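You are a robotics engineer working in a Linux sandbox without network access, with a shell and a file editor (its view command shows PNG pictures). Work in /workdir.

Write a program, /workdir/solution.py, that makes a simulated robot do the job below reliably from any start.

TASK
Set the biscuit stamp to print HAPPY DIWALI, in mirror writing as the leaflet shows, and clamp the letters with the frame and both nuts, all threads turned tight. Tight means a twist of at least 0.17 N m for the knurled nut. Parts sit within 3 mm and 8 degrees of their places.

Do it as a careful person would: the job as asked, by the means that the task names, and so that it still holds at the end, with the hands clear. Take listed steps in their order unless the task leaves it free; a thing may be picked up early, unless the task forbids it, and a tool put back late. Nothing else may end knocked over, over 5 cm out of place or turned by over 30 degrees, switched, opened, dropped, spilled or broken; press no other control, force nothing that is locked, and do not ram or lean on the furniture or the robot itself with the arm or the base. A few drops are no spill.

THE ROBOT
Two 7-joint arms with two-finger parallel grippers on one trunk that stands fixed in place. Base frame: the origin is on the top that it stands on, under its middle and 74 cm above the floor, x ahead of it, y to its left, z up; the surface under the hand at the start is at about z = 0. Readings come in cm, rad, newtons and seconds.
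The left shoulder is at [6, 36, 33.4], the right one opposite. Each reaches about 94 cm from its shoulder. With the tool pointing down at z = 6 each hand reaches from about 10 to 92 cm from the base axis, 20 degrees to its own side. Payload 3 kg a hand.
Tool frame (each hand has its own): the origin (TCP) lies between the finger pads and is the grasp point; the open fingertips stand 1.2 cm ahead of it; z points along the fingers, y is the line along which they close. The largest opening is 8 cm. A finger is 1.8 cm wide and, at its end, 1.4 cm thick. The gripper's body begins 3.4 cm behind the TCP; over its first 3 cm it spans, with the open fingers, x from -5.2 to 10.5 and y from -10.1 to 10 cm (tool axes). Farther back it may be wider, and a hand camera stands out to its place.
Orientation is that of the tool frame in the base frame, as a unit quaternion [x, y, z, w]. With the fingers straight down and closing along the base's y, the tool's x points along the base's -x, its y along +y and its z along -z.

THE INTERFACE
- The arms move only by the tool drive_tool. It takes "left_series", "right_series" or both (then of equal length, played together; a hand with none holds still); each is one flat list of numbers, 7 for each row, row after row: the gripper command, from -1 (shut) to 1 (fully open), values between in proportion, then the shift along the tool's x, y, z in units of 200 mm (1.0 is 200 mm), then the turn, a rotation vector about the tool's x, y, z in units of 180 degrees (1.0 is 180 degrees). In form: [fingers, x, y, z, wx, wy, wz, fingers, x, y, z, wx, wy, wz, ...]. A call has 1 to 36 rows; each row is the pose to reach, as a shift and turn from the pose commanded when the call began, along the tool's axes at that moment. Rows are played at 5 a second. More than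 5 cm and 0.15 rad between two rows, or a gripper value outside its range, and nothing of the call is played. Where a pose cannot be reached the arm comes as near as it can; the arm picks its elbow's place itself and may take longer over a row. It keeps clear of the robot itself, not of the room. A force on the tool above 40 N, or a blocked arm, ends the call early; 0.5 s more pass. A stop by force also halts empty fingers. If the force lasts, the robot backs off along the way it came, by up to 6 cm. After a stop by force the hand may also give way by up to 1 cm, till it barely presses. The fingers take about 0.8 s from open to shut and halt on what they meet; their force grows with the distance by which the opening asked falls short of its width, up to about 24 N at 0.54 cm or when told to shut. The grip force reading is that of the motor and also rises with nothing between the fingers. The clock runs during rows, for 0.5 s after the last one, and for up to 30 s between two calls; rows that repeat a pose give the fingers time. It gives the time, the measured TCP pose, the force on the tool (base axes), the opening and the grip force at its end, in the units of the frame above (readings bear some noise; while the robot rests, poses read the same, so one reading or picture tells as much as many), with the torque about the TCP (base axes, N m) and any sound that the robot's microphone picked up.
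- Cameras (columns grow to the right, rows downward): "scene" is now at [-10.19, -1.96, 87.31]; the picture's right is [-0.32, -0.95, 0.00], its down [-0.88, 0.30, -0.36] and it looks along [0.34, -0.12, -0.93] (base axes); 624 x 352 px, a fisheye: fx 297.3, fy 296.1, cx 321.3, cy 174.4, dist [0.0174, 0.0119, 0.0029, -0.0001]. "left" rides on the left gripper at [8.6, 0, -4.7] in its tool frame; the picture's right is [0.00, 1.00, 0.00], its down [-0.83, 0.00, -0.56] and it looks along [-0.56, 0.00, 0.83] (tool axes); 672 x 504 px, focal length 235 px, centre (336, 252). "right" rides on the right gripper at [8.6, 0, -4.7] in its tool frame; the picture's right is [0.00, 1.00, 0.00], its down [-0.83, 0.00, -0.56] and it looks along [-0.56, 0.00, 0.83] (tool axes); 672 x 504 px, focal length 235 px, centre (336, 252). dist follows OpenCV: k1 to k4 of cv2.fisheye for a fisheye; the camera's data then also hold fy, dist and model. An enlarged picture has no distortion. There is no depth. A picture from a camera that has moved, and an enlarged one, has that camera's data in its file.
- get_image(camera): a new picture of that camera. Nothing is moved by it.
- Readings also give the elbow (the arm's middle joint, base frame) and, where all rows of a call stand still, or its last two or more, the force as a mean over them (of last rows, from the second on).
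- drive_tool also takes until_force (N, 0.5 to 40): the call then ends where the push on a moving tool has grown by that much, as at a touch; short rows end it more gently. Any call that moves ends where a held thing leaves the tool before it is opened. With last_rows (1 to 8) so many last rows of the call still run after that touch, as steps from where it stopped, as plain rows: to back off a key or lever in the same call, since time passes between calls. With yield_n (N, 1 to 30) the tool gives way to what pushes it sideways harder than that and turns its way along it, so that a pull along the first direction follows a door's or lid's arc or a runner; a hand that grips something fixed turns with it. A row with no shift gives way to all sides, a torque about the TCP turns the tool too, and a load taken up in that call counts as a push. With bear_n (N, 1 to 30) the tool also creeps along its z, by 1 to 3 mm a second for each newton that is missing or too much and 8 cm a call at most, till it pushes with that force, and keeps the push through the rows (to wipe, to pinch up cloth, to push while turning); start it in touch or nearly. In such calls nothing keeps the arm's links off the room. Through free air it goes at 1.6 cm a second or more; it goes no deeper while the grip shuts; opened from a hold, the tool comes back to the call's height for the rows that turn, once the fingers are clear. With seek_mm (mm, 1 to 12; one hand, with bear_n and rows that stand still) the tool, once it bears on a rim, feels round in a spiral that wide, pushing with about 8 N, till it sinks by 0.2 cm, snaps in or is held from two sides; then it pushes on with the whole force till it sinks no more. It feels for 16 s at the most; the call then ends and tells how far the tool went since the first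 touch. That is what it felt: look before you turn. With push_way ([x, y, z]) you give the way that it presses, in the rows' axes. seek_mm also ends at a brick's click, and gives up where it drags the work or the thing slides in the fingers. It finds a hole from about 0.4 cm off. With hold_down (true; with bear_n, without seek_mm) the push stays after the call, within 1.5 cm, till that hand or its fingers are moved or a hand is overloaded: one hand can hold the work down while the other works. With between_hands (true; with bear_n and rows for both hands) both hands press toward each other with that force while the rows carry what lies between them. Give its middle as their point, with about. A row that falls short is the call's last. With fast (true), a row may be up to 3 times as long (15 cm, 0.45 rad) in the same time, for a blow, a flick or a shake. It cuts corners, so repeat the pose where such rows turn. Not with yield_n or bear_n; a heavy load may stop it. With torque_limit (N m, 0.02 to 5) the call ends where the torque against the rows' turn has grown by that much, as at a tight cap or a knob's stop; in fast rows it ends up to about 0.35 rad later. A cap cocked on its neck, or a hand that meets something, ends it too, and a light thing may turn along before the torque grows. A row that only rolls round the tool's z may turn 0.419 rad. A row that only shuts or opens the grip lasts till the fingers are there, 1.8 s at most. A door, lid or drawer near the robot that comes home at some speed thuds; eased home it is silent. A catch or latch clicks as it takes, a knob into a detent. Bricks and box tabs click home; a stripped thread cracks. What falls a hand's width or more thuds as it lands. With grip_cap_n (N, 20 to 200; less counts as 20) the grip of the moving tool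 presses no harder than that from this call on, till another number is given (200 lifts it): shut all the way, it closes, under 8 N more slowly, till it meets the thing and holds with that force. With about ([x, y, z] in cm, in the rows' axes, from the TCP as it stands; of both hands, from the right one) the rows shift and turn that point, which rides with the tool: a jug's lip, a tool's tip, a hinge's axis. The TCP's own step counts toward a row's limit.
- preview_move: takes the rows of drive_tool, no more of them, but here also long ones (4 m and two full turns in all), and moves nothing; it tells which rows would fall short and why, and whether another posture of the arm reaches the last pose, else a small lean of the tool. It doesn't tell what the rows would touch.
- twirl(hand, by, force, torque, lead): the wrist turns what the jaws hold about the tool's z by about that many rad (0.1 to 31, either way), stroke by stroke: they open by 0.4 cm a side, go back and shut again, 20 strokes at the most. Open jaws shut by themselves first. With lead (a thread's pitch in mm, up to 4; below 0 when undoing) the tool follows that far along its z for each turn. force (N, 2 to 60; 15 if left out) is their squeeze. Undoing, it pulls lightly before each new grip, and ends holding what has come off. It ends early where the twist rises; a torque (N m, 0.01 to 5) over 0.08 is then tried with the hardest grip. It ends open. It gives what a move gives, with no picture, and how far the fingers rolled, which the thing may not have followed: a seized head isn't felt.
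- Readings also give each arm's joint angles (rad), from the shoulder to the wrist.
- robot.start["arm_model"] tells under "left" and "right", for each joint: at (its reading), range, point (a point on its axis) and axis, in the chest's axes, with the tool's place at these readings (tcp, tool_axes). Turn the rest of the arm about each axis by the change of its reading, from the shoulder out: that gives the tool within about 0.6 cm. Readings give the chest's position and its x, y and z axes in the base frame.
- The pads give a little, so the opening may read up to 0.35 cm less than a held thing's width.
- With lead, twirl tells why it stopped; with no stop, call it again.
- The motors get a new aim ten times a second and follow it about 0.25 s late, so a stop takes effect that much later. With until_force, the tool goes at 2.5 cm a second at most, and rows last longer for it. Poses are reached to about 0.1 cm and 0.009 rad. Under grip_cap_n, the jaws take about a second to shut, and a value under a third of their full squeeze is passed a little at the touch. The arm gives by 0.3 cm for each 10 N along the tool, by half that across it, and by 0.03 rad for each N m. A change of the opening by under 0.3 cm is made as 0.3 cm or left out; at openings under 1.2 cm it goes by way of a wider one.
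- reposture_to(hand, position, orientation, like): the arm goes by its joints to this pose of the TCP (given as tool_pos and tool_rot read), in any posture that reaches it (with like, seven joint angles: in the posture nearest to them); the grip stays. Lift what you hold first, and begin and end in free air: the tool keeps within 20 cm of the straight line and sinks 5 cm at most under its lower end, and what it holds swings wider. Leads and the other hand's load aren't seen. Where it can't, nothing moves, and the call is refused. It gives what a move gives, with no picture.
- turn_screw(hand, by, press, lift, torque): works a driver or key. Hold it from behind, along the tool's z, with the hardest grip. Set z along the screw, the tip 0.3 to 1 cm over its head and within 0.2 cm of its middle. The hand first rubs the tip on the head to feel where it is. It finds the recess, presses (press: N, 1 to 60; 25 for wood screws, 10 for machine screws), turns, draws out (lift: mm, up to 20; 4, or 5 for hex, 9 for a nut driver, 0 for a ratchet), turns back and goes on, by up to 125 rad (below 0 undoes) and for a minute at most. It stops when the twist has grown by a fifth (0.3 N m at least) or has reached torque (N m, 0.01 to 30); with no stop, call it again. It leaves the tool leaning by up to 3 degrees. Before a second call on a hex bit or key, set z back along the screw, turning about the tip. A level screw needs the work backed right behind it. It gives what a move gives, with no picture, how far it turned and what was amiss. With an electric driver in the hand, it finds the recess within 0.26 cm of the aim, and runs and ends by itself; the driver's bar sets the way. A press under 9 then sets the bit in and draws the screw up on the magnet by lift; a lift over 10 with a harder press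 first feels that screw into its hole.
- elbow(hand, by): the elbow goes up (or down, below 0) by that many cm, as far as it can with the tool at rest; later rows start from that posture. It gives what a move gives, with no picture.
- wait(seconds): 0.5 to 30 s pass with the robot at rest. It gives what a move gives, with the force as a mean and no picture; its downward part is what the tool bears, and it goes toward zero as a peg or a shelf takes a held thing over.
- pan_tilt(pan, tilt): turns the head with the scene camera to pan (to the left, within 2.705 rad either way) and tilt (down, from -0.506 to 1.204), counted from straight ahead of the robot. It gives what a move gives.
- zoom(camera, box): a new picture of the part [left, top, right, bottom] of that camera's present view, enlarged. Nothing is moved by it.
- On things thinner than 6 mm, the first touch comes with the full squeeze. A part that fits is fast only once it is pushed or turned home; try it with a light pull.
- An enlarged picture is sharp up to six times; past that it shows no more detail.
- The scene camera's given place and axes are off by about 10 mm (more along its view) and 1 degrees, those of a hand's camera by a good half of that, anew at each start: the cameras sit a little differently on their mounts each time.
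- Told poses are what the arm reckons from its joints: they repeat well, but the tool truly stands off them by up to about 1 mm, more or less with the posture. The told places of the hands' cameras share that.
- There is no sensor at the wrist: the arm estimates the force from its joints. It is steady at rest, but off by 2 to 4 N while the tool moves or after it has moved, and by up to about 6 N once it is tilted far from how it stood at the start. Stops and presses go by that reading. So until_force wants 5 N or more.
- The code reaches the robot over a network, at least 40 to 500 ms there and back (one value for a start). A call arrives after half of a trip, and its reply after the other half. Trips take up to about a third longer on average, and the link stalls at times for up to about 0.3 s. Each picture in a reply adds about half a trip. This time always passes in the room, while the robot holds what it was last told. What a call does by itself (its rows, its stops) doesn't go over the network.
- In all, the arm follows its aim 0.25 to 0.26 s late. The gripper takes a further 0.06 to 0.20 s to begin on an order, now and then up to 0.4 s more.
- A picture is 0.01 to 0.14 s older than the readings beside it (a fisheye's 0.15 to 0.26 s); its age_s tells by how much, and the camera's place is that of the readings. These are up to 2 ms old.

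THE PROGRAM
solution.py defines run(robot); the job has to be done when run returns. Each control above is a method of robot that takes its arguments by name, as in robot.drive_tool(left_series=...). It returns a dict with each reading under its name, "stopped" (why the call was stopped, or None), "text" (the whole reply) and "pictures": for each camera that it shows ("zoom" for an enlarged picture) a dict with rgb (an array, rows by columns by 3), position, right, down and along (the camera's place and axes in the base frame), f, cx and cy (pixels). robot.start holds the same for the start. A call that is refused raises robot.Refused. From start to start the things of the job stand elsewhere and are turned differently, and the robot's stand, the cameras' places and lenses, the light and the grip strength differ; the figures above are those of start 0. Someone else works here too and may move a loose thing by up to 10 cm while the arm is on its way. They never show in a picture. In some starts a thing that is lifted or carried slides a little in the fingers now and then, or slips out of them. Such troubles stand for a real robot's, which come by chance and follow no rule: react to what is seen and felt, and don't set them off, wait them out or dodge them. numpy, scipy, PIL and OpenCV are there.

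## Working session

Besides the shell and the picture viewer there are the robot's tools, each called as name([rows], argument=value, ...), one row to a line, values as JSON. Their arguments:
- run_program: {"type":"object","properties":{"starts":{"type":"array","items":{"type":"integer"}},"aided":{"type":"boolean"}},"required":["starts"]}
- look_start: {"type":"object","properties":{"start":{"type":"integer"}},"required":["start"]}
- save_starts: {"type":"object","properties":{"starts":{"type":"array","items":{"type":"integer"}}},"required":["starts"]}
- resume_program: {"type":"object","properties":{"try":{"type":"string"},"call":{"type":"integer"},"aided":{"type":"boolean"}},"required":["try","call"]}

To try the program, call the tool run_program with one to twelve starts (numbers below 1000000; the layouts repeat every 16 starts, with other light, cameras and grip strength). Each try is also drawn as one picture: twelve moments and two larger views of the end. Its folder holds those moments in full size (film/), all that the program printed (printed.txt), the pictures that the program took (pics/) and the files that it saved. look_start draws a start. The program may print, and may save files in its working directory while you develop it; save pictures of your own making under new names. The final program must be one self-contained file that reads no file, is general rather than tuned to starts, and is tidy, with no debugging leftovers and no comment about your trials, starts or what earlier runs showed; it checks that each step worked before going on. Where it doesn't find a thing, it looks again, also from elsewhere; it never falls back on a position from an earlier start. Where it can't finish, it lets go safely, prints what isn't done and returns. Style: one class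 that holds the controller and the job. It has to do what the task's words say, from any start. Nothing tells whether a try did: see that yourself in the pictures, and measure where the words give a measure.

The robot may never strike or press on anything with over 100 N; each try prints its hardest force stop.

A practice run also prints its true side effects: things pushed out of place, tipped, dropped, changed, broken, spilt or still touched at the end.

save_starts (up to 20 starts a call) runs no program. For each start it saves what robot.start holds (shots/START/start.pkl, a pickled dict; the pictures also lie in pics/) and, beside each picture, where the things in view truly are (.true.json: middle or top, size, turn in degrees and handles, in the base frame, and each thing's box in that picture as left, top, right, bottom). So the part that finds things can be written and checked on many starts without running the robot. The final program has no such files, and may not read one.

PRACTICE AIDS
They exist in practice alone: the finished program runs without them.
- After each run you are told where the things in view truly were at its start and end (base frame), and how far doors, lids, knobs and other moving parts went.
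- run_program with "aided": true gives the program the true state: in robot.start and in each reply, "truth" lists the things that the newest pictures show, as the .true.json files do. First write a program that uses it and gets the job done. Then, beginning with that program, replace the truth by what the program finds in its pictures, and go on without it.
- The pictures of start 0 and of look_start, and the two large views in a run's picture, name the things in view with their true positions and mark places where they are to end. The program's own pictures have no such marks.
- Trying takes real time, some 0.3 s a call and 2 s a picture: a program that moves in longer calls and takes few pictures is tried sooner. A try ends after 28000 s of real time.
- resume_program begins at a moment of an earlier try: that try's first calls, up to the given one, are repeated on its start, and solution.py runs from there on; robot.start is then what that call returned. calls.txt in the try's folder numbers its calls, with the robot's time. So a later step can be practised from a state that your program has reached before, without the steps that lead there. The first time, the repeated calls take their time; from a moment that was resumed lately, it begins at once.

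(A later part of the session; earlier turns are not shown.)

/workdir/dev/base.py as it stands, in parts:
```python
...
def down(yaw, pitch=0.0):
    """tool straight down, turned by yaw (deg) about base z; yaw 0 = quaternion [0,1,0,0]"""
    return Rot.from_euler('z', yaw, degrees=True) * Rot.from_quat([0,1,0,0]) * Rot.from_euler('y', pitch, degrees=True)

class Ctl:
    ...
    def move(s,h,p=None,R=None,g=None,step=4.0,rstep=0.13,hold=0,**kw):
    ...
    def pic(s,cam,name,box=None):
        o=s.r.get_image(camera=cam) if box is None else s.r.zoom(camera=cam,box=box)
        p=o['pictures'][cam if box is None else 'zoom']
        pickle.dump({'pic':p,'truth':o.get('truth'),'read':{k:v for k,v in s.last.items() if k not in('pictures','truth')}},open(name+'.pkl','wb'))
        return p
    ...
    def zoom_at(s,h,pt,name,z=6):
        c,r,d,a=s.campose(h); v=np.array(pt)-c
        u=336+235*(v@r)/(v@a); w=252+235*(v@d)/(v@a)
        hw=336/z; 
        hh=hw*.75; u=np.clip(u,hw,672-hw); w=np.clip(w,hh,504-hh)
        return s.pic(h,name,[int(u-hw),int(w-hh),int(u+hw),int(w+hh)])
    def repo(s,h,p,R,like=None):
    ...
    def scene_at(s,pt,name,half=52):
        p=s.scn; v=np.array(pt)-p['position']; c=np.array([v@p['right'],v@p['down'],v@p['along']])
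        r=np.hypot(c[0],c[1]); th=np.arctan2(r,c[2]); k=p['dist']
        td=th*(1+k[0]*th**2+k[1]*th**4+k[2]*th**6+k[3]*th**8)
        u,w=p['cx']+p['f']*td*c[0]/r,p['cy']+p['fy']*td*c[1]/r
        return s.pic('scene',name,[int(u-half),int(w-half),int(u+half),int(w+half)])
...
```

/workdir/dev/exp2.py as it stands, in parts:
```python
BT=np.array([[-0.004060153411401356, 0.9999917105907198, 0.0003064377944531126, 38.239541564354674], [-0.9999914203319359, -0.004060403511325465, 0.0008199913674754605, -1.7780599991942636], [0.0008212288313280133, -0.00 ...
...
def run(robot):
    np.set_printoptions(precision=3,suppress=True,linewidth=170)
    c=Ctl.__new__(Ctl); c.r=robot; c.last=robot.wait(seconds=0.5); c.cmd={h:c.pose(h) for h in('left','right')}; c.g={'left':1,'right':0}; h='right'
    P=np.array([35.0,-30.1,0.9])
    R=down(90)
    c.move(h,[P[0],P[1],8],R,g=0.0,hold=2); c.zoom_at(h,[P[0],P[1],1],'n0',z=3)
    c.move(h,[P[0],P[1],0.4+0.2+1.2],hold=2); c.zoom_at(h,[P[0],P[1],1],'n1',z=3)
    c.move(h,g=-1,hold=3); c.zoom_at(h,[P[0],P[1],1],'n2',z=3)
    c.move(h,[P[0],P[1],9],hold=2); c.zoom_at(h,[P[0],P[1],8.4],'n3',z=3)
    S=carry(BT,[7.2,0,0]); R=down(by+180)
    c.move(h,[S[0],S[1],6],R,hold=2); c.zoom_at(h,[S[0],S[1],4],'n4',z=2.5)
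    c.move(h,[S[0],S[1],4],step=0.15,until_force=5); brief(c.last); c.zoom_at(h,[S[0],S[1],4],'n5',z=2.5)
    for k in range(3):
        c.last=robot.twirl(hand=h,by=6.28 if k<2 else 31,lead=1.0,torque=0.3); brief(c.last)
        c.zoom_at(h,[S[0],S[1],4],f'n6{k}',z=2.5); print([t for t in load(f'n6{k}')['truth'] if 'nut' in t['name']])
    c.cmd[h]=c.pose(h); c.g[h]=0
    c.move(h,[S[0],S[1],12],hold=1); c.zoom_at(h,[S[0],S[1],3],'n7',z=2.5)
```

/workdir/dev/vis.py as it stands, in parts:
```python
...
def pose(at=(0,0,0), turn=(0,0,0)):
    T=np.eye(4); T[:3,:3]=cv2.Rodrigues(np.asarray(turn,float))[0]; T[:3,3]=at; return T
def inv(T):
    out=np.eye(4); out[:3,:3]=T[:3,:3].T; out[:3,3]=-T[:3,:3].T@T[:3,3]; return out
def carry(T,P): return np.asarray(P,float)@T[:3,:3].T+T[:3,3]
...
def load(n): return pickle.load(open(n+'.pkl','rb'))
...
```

View /tmp/a.png

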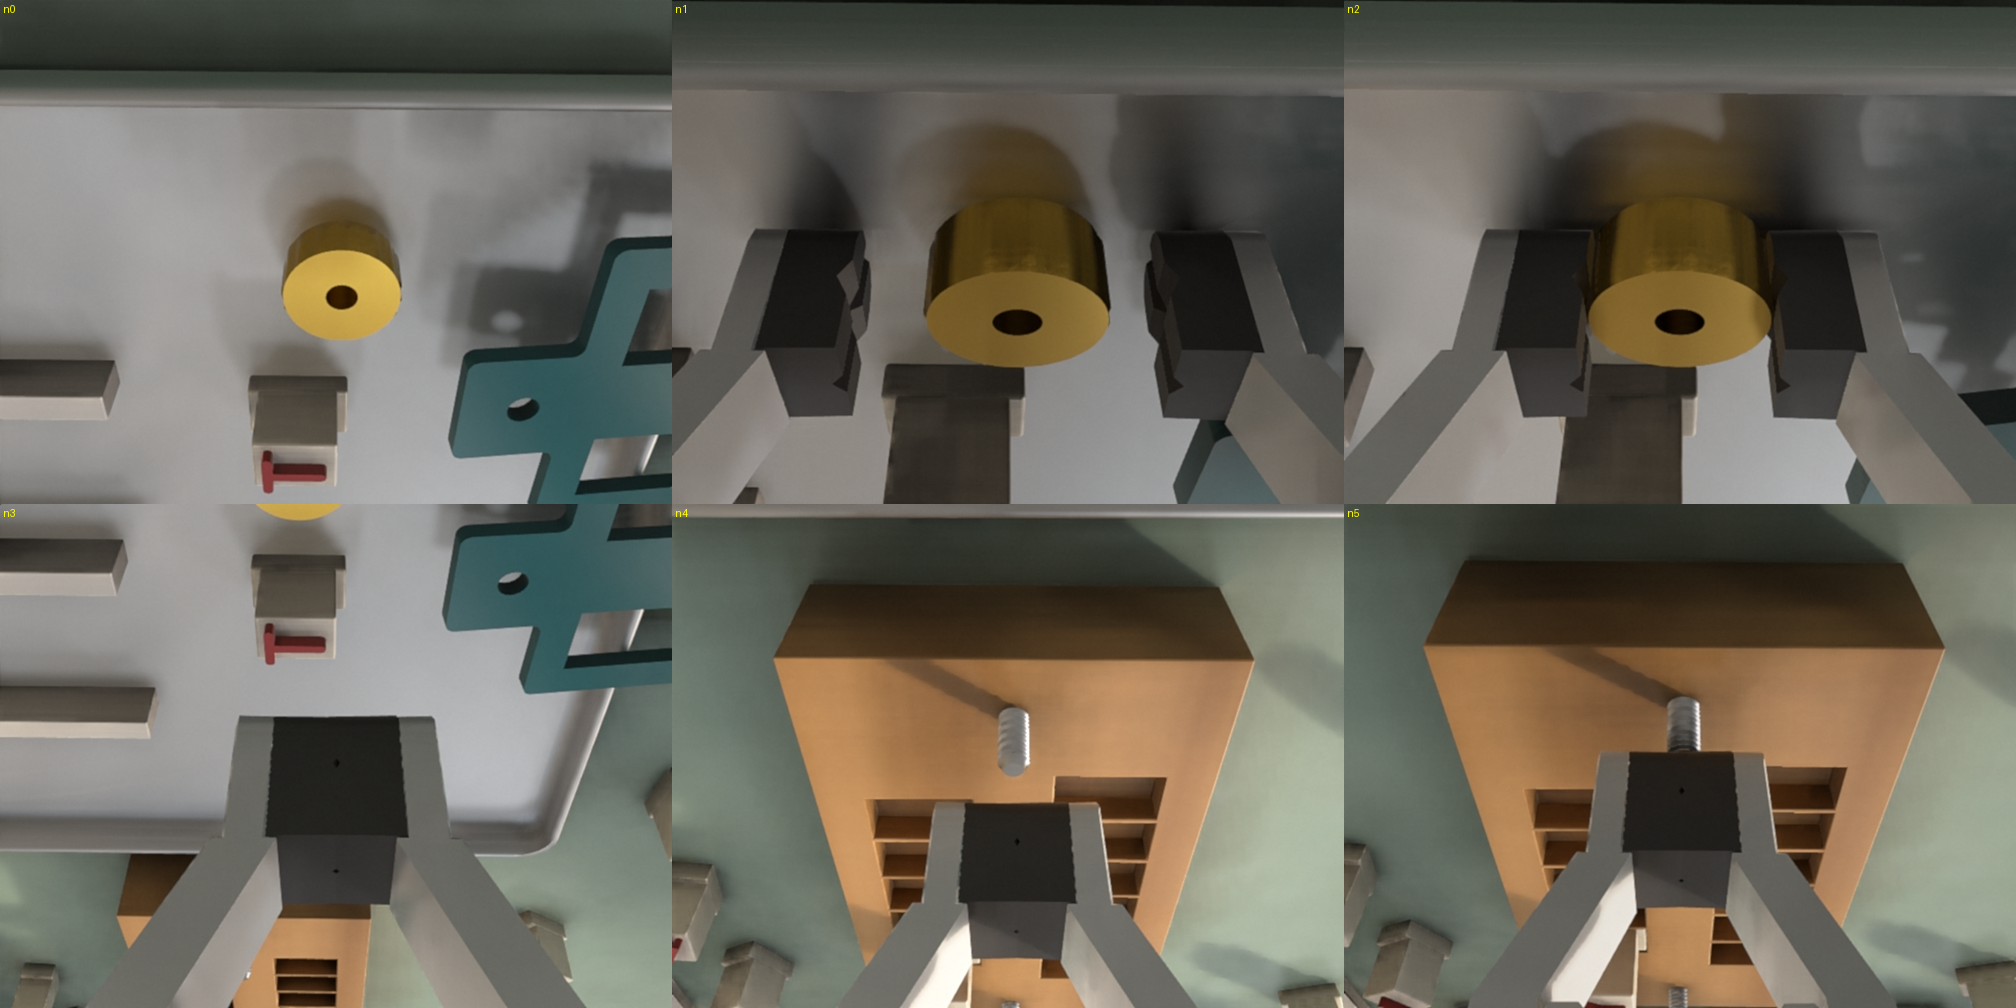

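```bash
cd /workdir; python - <<'E'
s=open('dev/exp2.py').read()
a=s.index("    P=np.array([35.0"); b=s.index("    S=carry(BT,[7.2")
s=s[:a]+'''    R=down(90); P=np.array([35.9,-30.0,0.9])
    for k in range(4):
        c.move(h,[P[0],P[1],8],R,g=0.0,hold=2)
        c.zoom_at(h,[P[0],P[1],1],'n0',z=2); P=min([np.array(t['centre']) for t in load('n0')['truth'] if 'nut' in t['name']],key=lambda p:np.linalg.norm(p-P))
        c.move(h,[P[0],P[1],0.4+0.2+1.2],hold=2)
        c.move(h,g=-1,hold=3)
        c.move(h,[P[0],P[1],9],step=1.5,hold=2); c.zoom_at(h,[P[0],P[1],8.4],'n3',z=3)
        if not c.last['stopped']: break
'''+s[b:]
open('dev/exp2.py','w').write(s)
E
cat dev/base.py dev/vis.py dev/exp2.py > solution.py; cat runs/009_start0/calls.txt | sed -n 25,40p
```

```text
25 33.0 s drive_tool
26 33.1 s zoom
27 34.3 s wait
28 37.1 s drive_tool
29 37.3 s zoom
30 38.8 s drive_tool
31 39.0 s zoom
32 40.7 s drive_tool
33 40.8 s zoom
34 42.4 s drive_tool
35 42.5 s zoom
36 44.8 s drive_tool
37 44.9 s zoom
38 47.5 s drive_tool
39 47.6 s zoom
40 49.8 s twirl
```

resume_program(try="009_start0", call=35, aided=true)

```text
start 0: the program ran to its end; ended at 168 s after 19 calls; force stops 0; side effects: none; picture: runs/010_start0/film.png
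truly, at the start (base frame, cm): stamp block middle [38.3, -1.8, 1.9], turned -90.0 degrees; letter h tile middle [37.4, 29.3, 1.6], turned -90.0 degrees; letter a tile middle [49.2, 2.1, 1.2], turned -8.0 degrees; letter p tile middle [30.5, 22.1, 1.6], turned -21.0 degrees; letter y tile middle [36.0, -21.6, 1.6], turned -90.0 degrees; letter d tile middle [26.2, -4.2, 1.2], turned 49.0 degrees; letter i tile middle [47.0, 28.2, 1.6], turned 136.0 degrees; letter a tile middle [37.4, 24.1, 1.6], turned -90.0 degrees; letter l tile middle [25.0, -38.0, 1.2], turned -32.0 degrees; letter i tile middle [48.3, 7.8, 1.2], turned 30.0 degrees; teal frame middle [23.9, -27.5, 1.7], turned -1.0 degrees; knurled nut middle [44.1, -29.2, 0.9], turned -140.0 degrees; letter e tile middle [43.6, 29.3, 1.6], turned -90.0 degrees; stamp leaflet middle [62.1, -1.2, 13.3], turned -89.0 degrees; letter tray middle [37.4, 24.1, 0.7], turned -90.0 degrees; frame tray middle [38.8, -23.8, 0.8], turned -90.0 degrees
truly, at the end (base frame, cm): stamp block middle [38.6, -1.9, 1.9], turned -96.0 degrees; letter h tile middle [37.4, 29.3, 1.6], turned -90.0 degrees; letter a tile middle [49.2, 2.1, 1.2], turned -8.0 degrees; letter p tile middle [30.5, 22.1, 1.6], turned -21.0 degrees; letter y tile middle [41.1, 1.4, 3.0], turned -96.0 degrees; letter d tile middle [26.2, -4.2, 1.2], turned 49.0 degrees; letter i tile middle [47.0, 28.2, 1.6], turned 136.0 degrees; letter w tile middle [23.0, -15.3, 1.2], turned 172.0 degrees; letter l tile middle [25.0, -38.0, 1.2], turned -32.0 degrees; letter i tile middle [48.3, 7.8, 1.2], turned 30.0 degrees; teal frame middle [23.6, -27.5, 1.7], turned -2.0 degrees; knurled nut middle [44.1, -29.2, 0.9], turned -140.0 degrees; knurled nut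 middle [37.8, -9.0, 3.5], turned 8.0 degrees; frame tray middle [38.8, -23.8, 0.8], turned -90.0 degrees; letter t tile middle [36.0, -26.0, 1.6], turned -90.0 degrees; stamp leaflet middle [62.1, -1.2, 13.3], turned -89.0 degrees
 t 47.0
right -> [ 35.8 -29.9   1.8] at [ 35.81 -29.87   1.89] rot err 0.0035 F [-1.3, 2.3, 3.2] w 2.41 stop None pics [] t 48.6
right -> [ 35.8 -29.9   9. ] at [ 35.8  -29.88   9.07] rot err 0.0035 F [-2.3, 2.4, -0.5] w 2.41 stop None pics [] t 50.7
right -> [38.21 -8.98  6.  ] at [38.11 -9.01  6.06] rot err 0.0072 F [-3.8, 1.2, 0.8] w 2.41 stop None pics [] t 53.1
right -> [38.21 -8.98  4.  ] at [38.2  -8.96  4.87] rot err 0.0072 F [-2.9, 1.2, 2.6] w 2.41 stop stopped in row 10 (right hand): the force on the tool changed by as much as was asked; the commanded pose now lies on the row's line, as far along as the tool got pics [] t 56.0
    56.0 [38.2, -8.96, 4.87] F [-2.9, 1.2, 2.6] M [-0.2, -0.26, 0.17] w 2.41 | stopped in row 10 (right hand): the force on the tool changed by as much as was asked; the commanded pose now lies on the row's line, as far along as the tool got | ["stopped in row 10 (right hand): the force on the tool changed by as much as was asked; the commanded pose now lies on the row's line, as far along as the tool got"] [([38.3, -1.7, 1.9], -90.0), ([38.2, -8.9, 3.9], -153.0)]
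    75.4 [38.02, -8.92, 4.77] F [-1.3, 4.2, 1.2] M [-0.29, -0.19, 0.21] w 3.82 | None | ['fingers rolled: 6.283\nstrokes: 3'] [([38.3, -1.8, 1.9], -92.0), ([38.0, -9.0, 3.8], -152.0)]
[{'name': 'knurled nut', 'centre': [44.1, -29.2, 0.9], 'size': [2.5, 2.5, 1.0], 'yaw': -140.0, 'tilt': 0, 'foot_top_z': [0.4, 1.5]}, {'name': 'knurled nut', 'centre': [38.0, -9.0, 3.8], 'size': [2.5, 2.5, 1.0], 'yaw': -152.0, 'tilt': 0, 'foot_top_z': [3.3, 4.4]}]
    103.9 [37.97, -8.95, 4.68] F [-2.5, 3.7, 1.8] M [-0.5, -0.38, 0.1] w 3.82 | None | ['fingers rolled: 6.283\nstrokes: 3'] [([38.4, -1.7, 1.9], -93.0), ([44.1, -29.2, 0.9], -140.0), ([38.0, -8.9, 3.7], -152.0)]
[{'name': 'knurled nut', 'centre': [44.1, -29.2, 0.9], 'size': [2.5, 2.5, 1.0], 'yaw': -140.0, 'tilt': 0, 'foot_top_z': [0.4, 1.5]}, {'name': 'knurled nut', 'centre': [38.0, -8.9, 3.7], 'size': [2.5, 2.5, 1.0], 'yaw': -152.0, 'tilt': 0, 'foot_top_z': [3.2, 4.3]}]
    166.4 [37.83, -8.98, 4.56] F [-2.0, 2.2, 1.3] M [-0.26, -0.36, 0.03] w 3.85 | None | ['fingers rolled: 16.057\nstrokes: 6'] [([38.6, -1.9, 1.9], -96.0), ([44.1, -29.2, 0.9], -140.0), ([37.8, -9.0, 3.5], 8.0)]
[{'name': 'knurled nut', 'centre': [37.8, -9.0, 3.5], 'size': [2.5, 2.5, 1.0], 'yaw': 8.0, 'tilt': 0, 'foot_top_z': [2.9, 4.0]}]
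right -> [38.21 -8.98 12.  ] at [38.19 -8.87 11.95] rot err 0.0045 F [-1.6, 3.0, 0.3] w 3.85 stop None pics [] t 167.9
```

```bash
cd /workdir; tail -3 runs/010_start0/calls.txt; cat > dev/exp3.py <<'E'
def brief(o,tag=''): print(tag,o['time_s'],o['right_tool_pos'],'yaw',round(np.degrees((Rot.from_quat(o['right_tool_rot'])*down(0).inv()).as_rotvec()[2]),1),'F',o['right_force'],'M',o['right_torque'],'w',o['right_gripper_width'],o['right_gripper_force'],'|',(o['stopped'] or '')[:60],[ (t['centre'][2] if 'nut' in t['name'] else t['centre'][:2],t['yaw']) for t in o.get('truth',[]) if ('nut' in t['name'] and t['centre'][2]>2) or 'block' in t['name']], {k:v for k,v in o.items() if 'sound' in k})
def run(robot):
    np.set_printoptions(precision=3,suppress=True,linewidth=170)
    c=Ctl.__new__(Ctl); c.r=robot; c.last=robot.wait(seconds=0.5); c.cmd={h:c.pose(h) for h in('left','right')}; c.g={'left':1,'right':0}; h='right'
    S=[37.82,-9.0]; y0=84
    c.move(h,[*S,7],down(y0+50),g=0.0)
    z=2.95+0.15+1.2
    c.move(h,[*S,z],g=-0.24,hold=1)
    A=np.radians(70)
    for k in range(36):
        o=robot.drive_tool(right_series=[-1,0,0,0,0,0,0, -1,0,0,0.3/20,0,0,0])
        if k<3 or k>25: brief(o,'  p')
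        rows=[]
        for i in (1,2,3,4): rows+=[-1,0,0,0,0,0,A*i/4/np.pi]
        o=robot.drive_tool(right_series=rows,torque_limit=0.2); brief(o,str(k))
        if o['stopped']:
            print(o['text'].split('head pan')[1])
            for j in range(8):
                o=robot.drive_tool(right_series=[-1,0,0,0,0,0,0.04/np.pi]*3); brief(o,'more')
            break
        rows=[-1,0,0,-0.28/20,0,0,0, -0.24,0,0,-0.28/20,0,0,0]
        for i in (1,2,3): rows+=[-0.24,0,0,-0.28/20,0,0,-A*i/3/np.pi]
        o=robot.drive_tool(right_series=rows)
        if k<3: brief(o,'  b')
    c.last=o; c.cmd[h]=c.pose(h); c.move(h,g=-0.24,hold=1)
    c.move(h,[*S,9],hold=1); c.zoom_at(h,[*S,3],'n7',z=2.5); print(load('n7')['truth'][0],[t for t in load('n7')['truth'] if 'nut' in t['name']])
E
cat dev/base.py dev/vis.py dev/exp3.py > solution.py
```

```text
52 166.5 s zoom
53 167.9 s drive_tool
54 168.0 s zoom
```

resume_program(try="010_start0", call=54, aided=true)

```text
start 0: the program ran to its end; ended at 350 s after 114 calls; force stops 0; side effects: none; picture: runs/011_start0/film.png
truly, at the start (base frame, cm): stamp block middle [38.3, -1.8, 1.9], turned -90.0 degrees; letter h tile middle [37.4, 29.3, 1.6], turned -90.0 degrees; letter a tile middle [49.2, 2.1, 1.2], turned -8.0 degrees; letter p tile middle [30.5, 22.1, 1.6], turned -21.0 degrees; letter y tile middle [36.0, -21.6, 1.6], turned -90.0 degrees; letter d tile middle [26.2, -4.2, 1.2], turned 49.0 degrees; letter i tile middle [47.0, 28.2, 1.6], turned 136.0 degrees; letter a tile middle [37.4, 24.1, 1.6], turned -90.0 degrees; letter l tile middle [25.0, -38.0, 1.2], turned -32.0 degrees; letter i tile middle [48.3, 7.8, 1.2], turned 30.0 degrees; teal frame middle [23.9, -27.5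, 1.7], turned -1.0 degrees; knurled nut middle [44.1, -29.2, 0.9], turned -140.0 degrees; letter e tile middle [43.6, 29.3, 1.6], turned -90.0 degrees; stamp leaflet middle [62.1, -1.2, 13.3], turned -89.0 degrees; letter tray middle [37.4, 24.1, 0.7], turned -90.0 degrees; frame tray middle [38.8, -23.8, 0.8], turned -90.0 degrees
truly, at the end (base frame, cm): stamp block middle [38.6, -1.9, 1.9], turned -96.0 degrees; letter h tile middle [37.4, 29.3, 1.6], turned -90.0 degrees; letter a tile middle [49.2, 2.1, 1.2], turned -8.0 degrees; letter p tile middle [30.5, 22.1, 1.6], turned -21.0 degrees; letter y tile middle [41.1, 1.4, 3.0], turned -96.0 degrees; letter d tile middle [26.2, -4.2, 1.2], turned 49.0 degrees; letter i tile middle [47.0, 28.2, 1.6], turned 136.0 degrees; letter w tile middle [23.0, -15.3, 1.2], turned 172.0 degrees; letter l tile middle [25.0, -38.0, 1.2], turned -32.0 degrees; letter i tile middle [48.3, 7.8, 1.2], turned 30.0 degrees; teal frame middle [23.6, -27.5, 1.7], turned -2.0 degrees; knurled nut middle [44.1, -29.2, 0.9], turned -140.0 degrees; knurled nut middle [37.8, -9.0, 3.5], turned 8.0 degrees; frame tray middle [38.8, -23.8, 0.8], turned -90.0 degrees; letter t tile middle [36.0, -26.0, 1.6], turned -90.0 degrees; stamp leaflet middle [62.1, -1.2, 13.3], turned -89.0 degrees
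] yaw -59.1 F [-2.5, 3.1, 2.2] M [-0.35, -0.32, 0.18] w 0.0 18.9 |  [([38.6, -1.9], -96.0), (3.5, 8.0)] {}
29 315.9 [38.08, -8.91, 7.64] yaw -129.7 F [-1.8, 3.8, 2.5] M [-0.51, -0.31, 0.03] w 0.0 18.4 |  [([38.6, -1.9], -96.0), (3.5, 8.0)] {}
  p 319.4 [38.08, -8.91, 7.61] yaw -59.2 F [-1.7, 3.0, 1.0] M [-0.26, -0.29, 0.22] w 0.0 18.6 |  [([38.6, -1.9], -96.0), (3.5, 8.0)] {}
30 320.8 [38.09, -8.96, 7.57] yaw -129.7 F [-2.8, 2.5, 3.1] M [-0.37, -0.33, 0.09] w 0.0 18.3 |  [([38.6, -1.9], -96.0), (3.5, 8.0)] {}
  p 324.3 [38.1, -8.92, 7.62] yaw -59.1 F [-2.2, 4.9, 1.1] M [-0.52, -0.36, 0.14] w 0.0 18.9 |  [([38.6, -1.9], -96.0), (3.5, 8.0)] {}
31 325.7 [38.07, -8.91, 7.59] yaw -129.4 F [-0.3, 3.2, 2.8] M [-0.17, -0.18, 0.17] w 0.0 18.8 |  [([38.6, -1.9], -96.0), (3.5, 8.0)] {}
  p 329.2 [38.06, -8.96, 7.56] yaw -59.3 F [-2.5, 4.5, 2.6] M [-0.64, -0.13, 0.21] w 0.0 19.0 |  [([38.6, -1.9], -96.0), (3.5, 8.0)] {}
32 330.7 [38.08, -8.92, 7.56] yaw -129.2 F [-1.1, 2.7, 1.5] M [-0.28, -0.14, 0.08] w 0.0 19.2 |  [([38.6, -1.9], -96.0), (3.5, 8.0)] {}
  p 334.2 [38.1, -8.91, 7.6] yaw -59.3 F [-2.2, 4.7, 3.6] M [-0.49, -0.28, 0.13] w 0.0 19.1 |  [([38.6, -1.9], -96.0), (3.5, 8.0)] {}
33 335.6 [38.09, -8.89, 7.56] yaw -129.6 F [-1.4, 3.4, 0.7] M [-0.27, -0.33, 0.13] w 0.0 18.0 |  [([38.6, -1.9], -96.0), (3.5, 8.0)] {}
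  p 339.1 [38.06, -8.93, 7.55] yaw -59.5 F [-1.6, 4.2, 2.1] M [-0.35, -0.34, 0.15] w 0.0 18.6 |  [([38.6, -1.9], -96.0), (3.5, 8.0)] {}
34 340.5 [38.09, -8.94, 7.51] yaw -129.7 F [-1.4, 1.5, 0.3] M [-0.27, -0.28, 0.22] w 0.0 19.0 |  [([38.6, -1.9], -96.0), (3.5, 8.0)] {}
  p 343.8 [38.09, -8.91, 7.55] yaw -59.1 F [-0.8, 1.8, 1.4] M [-0.2, -0.24, 0.23] w 0.0 18.7 |  [([38.6, -1.9], -96.0), (3.5, 8.0)] {}
35 345.2 [38.07, -8.9, 7.51] yaw -129.8 F [-1.8, 3.0, 1.2] M [-0.37, -0.19, 0.23] w 0.0 19.4 |  [([38.6, -1.9], -96.0), (3.5, 8.0)] {}
right -> [38.11 -8.9   7.81] at [38.11 -8.92  7.8 ] rot err 0.0062 F [-1.5, 2.6, -0.2] w 2.99 stop None pics [] t 348.4
right -> [37.82 -9.    9.  ] at [37.83 -9.04  8.97] rot err 0.0062 F [-1.7, 0.9, 0.8] w 2.99 stop None pics [] t 349.4
{'name': 'stamp block', 'centre': [38.6, -1.9, 1.9], 'size': [17.6, 9.2, 3.7], 'yaw': -96.0, 'tilt': 0, 'foot_top_z': [0.0, 3.7]} [{'name': 'knurled nut', 'centre': [44.1, -29.2, 0.9], 'size': [2.5, 2.5, 1.0], 'yaw': -140.0, 'tilt': 0, 'foot_top_z': [0.4, 1.5]}, {'name': 'knurled nut', 'centre': [37.8, -9.0, 3.5], 'size': [2.5, 2.5, 1.0], 'yaw': 8.0, 'tilt': 0, 'foot_top_z': [2.9, 4.0]}]
```

```bash
cd /workdir; head -12 runs/011_start0/printed.txt | cut -c1-220
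```

```text
right -> [37.82 -9.    7.  ] at [38.09 -8.96 11.24] rot err 1.7123 F [-1.8, 1.7, -0.8] w 3.85 stop None pics [] t 170.4
right -> [37.82 -9.    4.3 ] at [38.12 -8.92  8.58] rot err 1.7123 F [-1.4, 1.7, 1.3] w 3.02 stop None pics [] t 171.5
  p 172.7 [38.11, -8.89, 8.24] yaw -127.9 F [-2.0, 3.5, 1.3] M [-0.41, -0.27, 0.19] w 0.0 17.0 |  [([38.6, -1.9], -96.0), (3.5, 8.0)] {}
0 173.6 [38.11, -8.89, 8.25] yaw -129.1 F [-2.2, 3.2, 1.6] M [-0.39, -0.33, 0.24] w 0.0 17.1 |  [([38.6, -1.9], -96.0), (3.5, 8.0)] {}
  b 175.6 [38.11, -8.91, 8.5] yaw -58.7 F [-3.2, 2.5, 0.7] M [-0.2, -0.39, 0.08] w 2.99 0.1 |  [([38.6, -1.9], -96.0), (3.5, 8.0)] {}
  p 177.0 [38.12, -8.94, 8.22] yaw -59.5 F [-2.8, 2.1, 2.4] M [-0.26, -0.35, 0.3] w 0.0 18.3 |  [([38.6, -1.9], -96.0), (3.5, 8.0)] {}
1 178.4 [38.1, -8.87, 8.2] yaw -129.7 F [-2.2, 3.0, 1.7] M [-0.22, -0.31, 0.22] w 0.0 18.6 |  [([38.6, -1.9], -96.0), (3.5, 8.0)] {}
  b 180.5 [38.1, -8.89, 8.48] yaw -58.8 F [-1.8, 2.9, 0.9] M [-0.34, -0.37, 0.08] w 2.99 0.1 |  [([38.6, -1.9], -96.0), (3.5, 8.0)] {}
  p 181.9 [38.12, -8.92, 8.2] yaw -59.1 F [-2.1, 3.5, 1.2] M [-0.28, -0.15, 0.23] w 0.0 18.2 |  [([38.6, -1.9], -96.0), (3.5, 8.0)] {}
2 183.3 [38.1, -8.92, 8.17] yaw -129.6 F [-2.8, 2.2, 1.5] M [-0.24, -0.3, 0.14] w 0.0 18.7 |  [([38.6, -1.9], -96.0), (3.5, 8.0)] {}
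  b 185.5 [38.1, -8.91, 8.48] yaw -59.1 F [-2.2, 2.3, 0.4] M [-0.32, -0.28, 0.0] w 2.99 0.1 |  [([38.6, -1.9], -96.0), (3.5, 8.0)] {}
3 188.1 [38.07, -8.93, 8.18] yaw -129.8 F [-1.1, 1.6, 2.4] M [-0.07, -0.11, 0.11] w 0.0 18.9 |  [([38.6, -1.9], -96.0), (3.5, 8.0)] {}
```

```bash
cd /workdir; python - <<'E'
s=open('dev/exp3.py').read()
s=s.replace("    c.move(h,[*S,7],down(y0+50),g=0.0)\n","""    print(c.last['right_joint angles'])
    c.repo(h,[*S,14],down(y0+50),like=[0.7,0.3,0,2.5,0,0.3,-1.6]); c.move(h,[*S,7],down(y0+50),g=0.0)
""").replace("range(36)","range(32)")
open('dev/exp3.py','w').write(s)
E
cat dev/base.py dev/vis.py dev/exp3.py > solution.py
```

```text
(no output)
```

resume_program(try="010_start0", call=54, aided=true)

```text
start 0: the program ran to its end; ended at 234 s after 44 calls; force stops 0; side effects: none; picture: runs/012_start0/film.png
truly, at the start (base frame, cm): stamp block middle [38.3, -1.8, 1.9], turned -90.0 degrees; letter h tile middle [37.4, 29.3, 1.6], turned -90.0 degrees; letter a tile middle [49.2, 2.1, 1.2], turned -8.0 degrees; letter p tile middle [30.5, 22.1, 1.6], turned -21.0 degrees; letter y tile middle [36.0, -21.6, 1.6], turned -90.0 degrees; letter d tile middle [26.2, -4.2, 1.2], turned 49.0 degrees; letter i tile middle [47.0, 28.2, 1.6], turned 136.0 degrees; letter a tile middle [37.4, 24.1, 1.6], turned -90.0 degrees; letter l tile middle [25.0, -38.0, 1.2], turned -32.0 degrees; letter i tile middle [48.3, 7.8, 1.2], turned 30.0 degrees; teal frame middle [23.9, -27.5, 1.7], turned -1.0 degrees; knurled nut middle [44.1, -29.2, 0.9], turned -140.0 degrees; letter e tile middle [43.6, 29.3, 1.6], turned -90.0 degrees; stamp leaflet middle [62.1, -1.2, 13.3], turned -89.0 degrees; letter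 tray middle [37.4, 24.1, 0.7], turned -90.0 degrees; frame tray middle [38.8, -23.8, 0.8], turned -90.0 degrees
truly, at the end (base frame, cm): stamp block middle [44.3, -12.0, 1.9], turned 155.0 degrees; letter h tile middle [37.4, 29.3, 1.6], turned -90.0 degrees; letter a tile middle [51.5, -20.5, 1.2], turned -80.0 degrees; letter p tile middle [30.5, 22.1, 1.6], turned -21.0 degrees; letter p tile middle [25.6, 11.0, 1.2], turned 112.0 degrees; letter y tile middle [46.6, -15.5, 3.0], turned 155.0 degrees; letter d tile middle [26.2, -4.2, 1.2], turned 49.0 degrees; letter i tile middle [47.0, 28.2, 1.6], turned 136.0 degrees; letter w tile middle [23.0, -15.3, 1.2], turned 172.0 degrees; letter a tile middle [37.4, 24.1, 1.6], turned -90.0 degrees; letter l tile middle [24.9, -38.5, 1.2], turned -25.0 degrees; letter i tile middle [48.3, 7.8, 1.2], turned 30.0 degrees; teal frame middle [21.5, -29.2, 1.7], turned -13.0 degrees; knurled nut middle [41.3, -34.5, 0.9], turned -150.0 degrees; knurled nut middle [37.8, -9.0, 3.3], turned 93.0 degrees; frame tray middle [36.9, -28.4, 0.8], turned -100.0 degrees
3.4, -51.0)] {}
6 207.8 [37.79, -8.99, 4.13] yaw 64.3 F [-2.9, 0.4, 9.0] M [-0.38, -0.21, 0.16] w 2.41 24.6 |  [([38.7, -1.8], -97.0), (3.3, -121.0)] {}
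7 212.3 [37.83, -8.91, 4.1] yaw 64.2 F [-2.4, 2.8, 7.4] M [-0.31, -0.42, 0.27] w 2.38 24.3 |  [([43.0, -3.8], -135.0), (3.3, 170.0)] {}
8 217.4 [37.83, -8.95, 4.03] yaw 64.5 F [-2.3, 1.6, 6.3] M [-0.22, -0.18, 0.37] w 2.38 24.3 |  [([45.0, -9.7], 173.0), (3.3, 111.0)] {}
9 221.5 [37.77, -8.88, 4.0] yaw 124.3 F [-1.1, 2.6, 0.6] M [-0.25, -0.18, 0.26] w 2.38 24.1 | stopped in row 2 (right hand): the torque grew by the amount [([44.9, -10.0], 171.0), (3.3, 110.0)] {}
, tilt: [-0.002, 1.002]
stopped in row 2 (right hand): the torque grew by the amount asked; the commanded pose is now the measured one
more 222.7 [37.79, -8.89, 4.0] yaw 121.6 F [-0.7, 2.2, 0.3] M [-0.39, -0.25, 0.29] w 2.38 24.2 |  [([44.9, -10.4], 168.0), (3.3, 107.0)] {}
more 223.9 [37.78, -8.88, 4.0] yaw 119.5 F [-1.2, 2.3, 1.2] M [-0.32, -0.24, 0.13] w 2.38 24.6 |  [([44.8, -10.6], 166.0), (3.3, 105.0)] {}
more 225.2 [37.78, -8.88, 4.0] yaw 117.1 F [-1.1, 2.0, 0.8] M [-0.13, -0.11, 0.23] w 2.38 23.6 |  [([44.7, -10.9], 164.0), (3.3, 103.0)] {}
more 226.4 [37.8, -8.93, 4.0] yaw 114.9 F [-0.7, 4.5, 0.3] M [-0.45, -0.25, 0.4] w 2.38 23.7 |  [([44.7, -11.2], 162.0), (3.3, 101.0)] {}
more 227.7 [37.82, -8.9, 4.0] yaw 112.7 F [-0.6, 5.0, 1.4] M [-0.44, -0.22, 0.21] w 2.38 24.1 |  [([44.6, -11.3], 161.0), (3.3, 99.0)] {}
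more 228.9 [37.82, -8.87, 4.0] yaw 110.5 F [-1.5, 4.5, 2.5] M [-0.39, -0.33, 0.36] w 2.38 24.0 |  [([44.6, -11.5], 159.0), (3.3, 97.0)] {}
more 230.1 [37.86, -8.96, 3.99] yaw 108.0 F [-0.5, 4.3, 2.2] M [-0.32, -0.24, 0.33] w 2.38 23.8 |  [([44.5, -11.8], 157.0), (3.3, 95.0)] {}
more 231.3 [37.88, -8.96, 3.99] yaw 105.6 F [-1.2, 3.9, 2.1] M [-0.49, -0.14, 0.22] w 2.38 24.1 |  [([44.4, -12.1], 155.0), (3.3, 93.0)] {}
right -> [37.88 -8.96  3.99] at [37.73 -8.96  3.98] rot err 0.0 F [-0.7, 3.8, 1.3] w 3.06 stop None pics [] t 232.6
right -> [37.82 -9.    9.  ] at [37.72 -9.02  9.01] rot err 0.002 F [-2.0, 1.7, -1.2] w 3.06 stop None pics [] t 233.8
{'name': 'stamp block', 'centre': [44.3, -12.0, 1.9], 'size': [17.6, 9.2, 3.7], 'yaw': 155.0, 'tilt': 0, 'foot_top_z': [0.0, 3.7]} [{'name': 'knurled nut', 'centre': [41.3, -34.5, 0.9], 'size': [2.5, 2.5, 1.0], 'yaw': -150.0, 'tilt': 0, 'foot_top_z': [0.4, 1.5]}, {'name': 'knurled nut', 'centre': [37.8, -9.0, 3.3], 'size': [2.5, 2.5, 1.0], 'yaw': 93.0, 'tilt': 0, 'foot_top_z': [2.8, 3.9]}]
```

```bash
cd /workdir; cut -c1-200 runs/012_start0/printed.txt
```

```text
[2.143, 0.391, -1.33, 2.608, 0.766, 0.581, 2.077]
repo right [37.82, -9.0, 14] at [37.84, -9.0, 14.02] [0.895, -0.007, -0.192, 2.669, -0.003, 0.483, -1.635] t 175.0 None
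right -> [37.82 -9.    7.  ] at [37.86 -8.99  6.99] rot err 0.0026 F [-2.8, 1.6, 2.5] w 3.85 stop None pics [] t 176.0
right -> [37.82 -9.    4.3 ] at [37.82 -9.01  4.26] rot err 0.0026 F [-2.1, 2.3, 2.9] w 3.02 stop None pics [] t 177.1
  p 178.3 [37.82, -9.0, 4.26] yaw 134.1 F [-4.4, 0.3, 11.9] M [-0.34, -0.21, 0.3] w 2.41 23.9 |  [([38.6, -1.8], -96.0), (3.5, 9.0)] {}
0 179.7 [37.86, -9.0, 4.24] yaw 64.2 F [-5.6, -0.7, 9.2] M [-0.4, -0.39, 0.17] w 2.41 24.1 |  [([38.6, -1.8], -96.0), (3.4, -61.0)] {}
  b 181.6 [37.8, -9.05, 4.29] yaw 134.5 F [-3.0, 3.9, 0.5] M [-0.46, -0.32, 0.03] w 3.02 0.1 |  [([38.6, -1.8], -96.0), (3.5, -61.0)] {}
  p 182.8 [37.83, -9.0, 4.29] yaw 133.9 F [-4.8, 1.8, 9.5] M [-0.43, -0.25, 0.06] w 2.38 23.9 |  [([38.6, -1.8], -96.0), (3.4, -62.0)] {}
1 184.6 [37.82, -9.0, 4.27] yaw 63.9 F [-4.3, 1.1, 11.3] M [-0.56, -0.32, 0.19] w 2.38 24.0 |  [([38.6, -1.8], -96.0), (3.4, -132.0)] {}
  b 186.6 [37.8, -8.99, 4.27] yaw 134.1 F [-2.5, 3.0, -0.7] M [-0.26, -0.36, 0.12] w 3.06 0.0 |  [([38.6, -1.8], -96.0), (3.4, -132.0)] {}
  p 187.8 [37.82, -9.01, 4.26] yaw 133.9 F [-4.3, 0.5, 7.8] M [-0.39, -0.28, 0.08] w 2.41 23.9 |  [([38.6, -1.8], -96.0), (3.4, -132.0)] {}
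2 189.6 [37.83, -8.99, 4.24] yaw 64.1 F [-5.0, 0.0, 10.6] M [-0.26, -0.14, 0.12] w 2.41 23.6 |  [([38.6, -1.8], -96.0), (3.4, 158.0)] {}
  b 191.5 [37.83, -8.96, 4.21] yaw 134.6 F [-3.4, 2.8, 1.0] M [-0.5, -0.56, 0.2] w 3.02 0.0 |  [([38.6, -1.8], -96.0), (3.4, 158.0)] {}
3 194.1 [37.86, -8.96, 4.18] yaw 64.0 F [-1.6, 1.1, 4.8] M [-0.27, -0.31, 0.11] w 2.41 23.9 |  [([38.7, -1.8], -96.0), (3.4, 88.0)] {}
4 198.6 [37.83, -8.96, 4.2] yaw 64.2 F [-5.9, 0.9, 11.8] M [-0.31, -0.41, 0.09] w 2.38 23.6 |  [([38.7, -1.8], -97.0), (3.4, 19.0)] {}
5 203.2 [37.79, -9.05, 4.19] yaw 64.2 F [-4.6, 0.8, 10.1] M [-0.35, -0.18, 0.14] w 2.41 24.4 |  [([38.7, -1.8], -97.0), (3.4, -51.0)] {}
6 207.8 [37.79, -8.99, 4.13] yaw 64.3 F [-2.9, 0.4, 9.0] M [-0.38, -0.21, 0.16] w 2.41 24.6 |  [([38.7, -1.8], -97.0), (3.3, -121.0)] {}
7 212.3 [37.83, -8.91, 4.1] yaw 64.2 F [-2.4, 2.8, 7.4] M [-0.31, -0.42, 0.27] w 2.38 24.3 |  [([43.0, -3.8], -135.0), (3.3, 170.0)] {}
8 217.4 [37.83, -8.95, 4.03] yaw 64.5 F [-2.3, 1.6, 6.3] M [-0.22, -0.18, 0.37] w 2.38 24.3 |  [([45.0, -9.7], 173.0), (3.3, 111.0)] {}
9 221.5 [37.77, -8.88, 4.0] yaw 124.3 F [-1.1, 2.6, 0.6] M [-0.25, -0.18, 0.26] w 2.38 24.1 | stopped in row 2 (right hand): the torque grew by the amount [([44.9, -10.0], 171.0), (3.3, 110.0)] {}
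, tilt: [-0.002, 1.002]
stopped in row 2 (right hand): the torque grew by the amount asked; the commanded pose is now the measured one
more 222.7 [37.79, -8.89, 4.0] yaw 121.6 F [-0.7, 2.2, 0.3] M [-0.39, -0.25, 0.29] w 2.38 24.2 |  [([44.9, -10.4], 168.0), (3.3, 107.0)] {}
more 223.9 [37.78, -8.88, 4.0] yaw 119.5 F [-1.2, 2.3, 1.2] M [-0.32, -0.24, 0.13] w 2.38 24.6 |  [([44.8, -10.6], 166.0), (3.3, 105.0)] {}
more 225.2 [37.78, -8.88, 4.0] yaw 117.1 F [-1.1, 2.0, 0.8] M [-0.13, -0.11, 0.23] w 2.38 23.6 |  [([44.7, -10.9], 164.0), (3.3, 103.0)] {}
more 226.4 [37.8, -8.93, 4.0] yaw 114.9 F [-0.7, 4.5, 0.3] M [-0.45, -0.25, 0.4] w 2.38 23.7 |  [([44.7, -11.2], 162.0), (3.3, 101.0)] {}
more 227.7 [37.82, -8.9, 4.0] yaw 112.7 F [-0.6, 5.0, 1.4] M [-0.44, -0.22, 0.21] w 2.38 24.1 |  [([44.6, -11.3], 161.0), (3.3, 99.0)] {}
more 228.9 [37.82, -8.87, 4.0] yaw 110.5 F [-1.5, 4.5, 2.5] M [-0.39, -0.33, 0.36] w 2.38 24.0 |  [([44.6, -11.5], 159.0), (3.3, 97.0)] {}
more 230.1 [37.86, -8.96, 3.99] yaw 108.0 F [-0.5, 4.3, 2.2] M [-0.32, -0.24, 0.33] w 2.38 23.8 |  [([44.5, -11.8], 157.0), (3.3, 95.0)] {}
more 231.3 [37.88, -8.96, 3.99] yaw 105.6 F [-1.2, 3.9, 2.1] M [-0.49, -0.14, 0.22] w 2.38 24.1 |  [([44.4, -12.1], 155.0), (3.3, 93.0)] {}
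right -> [37.88 -8.96  3.99] at [37.73 -8.96  3.98] rot err 0.0 F [-0.7, 3.8, 1.3] w 3.06 stop None pics [] t 232.6
right -> [37.82 -9.    9.  ] at [37.72 -9.02  9.01] rot err 0.002 F [-2.0, 1.7, -1.2] w 3.06 stop None pics [] t 233.8
{'name': 'stamp block', 'centre': [44.3, -12.0, 1.9], 'size': [17.6, 9.2, 3.7], 'yaw': 155.0, 'tilt': 0, 'foot_top_z': [0.0, 3.7]} [{'name': 'knurled nut', 'centre': [41.3, -34.5, 0.9], 'size': [2.5, 
```

```bash
cd /workdir; sed -n 55,80p runs/012_start0/calls.txt | tr '\n' ';'; cat > dev/exp4.py <<'E'
def brief(o,tag=''): print(tag,o['time_s'],o['right_tool_pos'],'yaw',round(np.degrees((Rot.from_quat(o['right_tool_rot'])*down(0).inv()).as_rotvec()[2]),1),'F',o['right_force'],'Mz',o['right_torque'][2],'w',o['right_gripper_width'],'LF',o['left_force'],'|',o['text'].split('head pan')[1].partition(chr(10))[2][:70],[ (t['centre'][2] if 'nut' in t['name'] else t['centre'][:2],t['yaw']) for t in o.get('truth',[]) if ('nut' in t['name'] and t['centre'][2]>2) or 'block' in t['name']])
def run(robot):
    np.set_printoptions(precision=3,suppress=True,linewidth=170)
    c=Ctl.__new__(Ctl); c.r=robot; c.last=robot.wait(seconds=0.5); c.cmd={h:c.pose(h) for h in('left','right')}; c.g={'left':1,'right':-0.24}; h='right'
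    brief(c.last)
    B=pose([38.7,-1.8,0],[0,0,np.radians(-97)])
    P=carry(B,[-7.9,0,0])
    R=down(-97,15)
    print(R.apply([0,0,1]),R.apply([1,0,0]))
    c.move('left',[50,25,25]); c.move('left',[P[0],P[1]+6,14],R,g=0.15); print(c.last['text'].split('head pan')[1])
    c.move('left',[P[0],P[1],5]); print(c.last['text'].split('head pan')[1])
    c.move('left',[P[0],P[1],3],step=0.2,until_force=6); brief(c.last)
    c.move('left',c.cmd['left'][0]-[0,0,0.4],hold=1); brief(c.last)
    c.scn=c.pic('scene','s'); c.scene_at([38,-2,8],'hold',half=70); c.pic('left','l'); c.pic('right','r')
    A=np.radians(70)
    for k in range(8):
        o=robot.drive_tool(right_series=[-1,0,0,0,0,0,0]); brief(o,'p')
        rows=[]
        for i in (1,2,3,4): rows+=[-1,0,0,0,0,0,A*i/4/np.pi]
        o=robot.drive_tool(right_series=rows,torque_limit=0.2); brief(o,str(k))
        if o['stopped']:
            brief(robot.wait(seconds=1),'wait')
            for j in range(12):
                o=robot.drive_tool(right_series=[-1,0,0,0,0,0,0.06/np.pi]); brief(robot.wait(seconds=1),'more')
            break
        rows=[-0.24,0,0,0,0,0,0]
        for i in (1,2,3): rows+=[-0.24,0,0,0,0,0,-A*i/3/np.pi]
        o=robot.drive_tool(right_series=rows); brief(o,'b')
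    o=robot.drive_tool(right_series=[-0.24,0,0,0,0,0,0]); brief(robot.wait(seconds=1),'open')
    print(o.keys())
E
cat dev/base.py dev/vis.py dev/exp4.py > solution.py
```

```text
55 169.2 s wait;56 175.0 s reposture_to;57 176.0 s drive_tool;58 177.1 s drive_tool;59 178.3 s drive_tool;60 179.7 s drive_tool;61 181.6 s drive_tool;62 182.8 s drive_tool;63 184.6 s drive_tool;64 186.6 s drive_tool;65 187.8 s drive_tool;66 189.6 s drive_tool;67 191.5 s drive_tool;68 192.7 s drive_tool;69 194.1 s drive_tool;70 196.0 s drive_tool;71 197.2 s drive_tool;72 198.6 s drive_tool;73 200.6 s drive_tool;74 201.8 s drive_tool;75 203.2 s drive_tool;76 205.2 s drive_tool;77 206.4 s drive_tool;78 207.8 s drive_tool;79 209.7 s drive_tool;80 210.9 s drive_tool;
```

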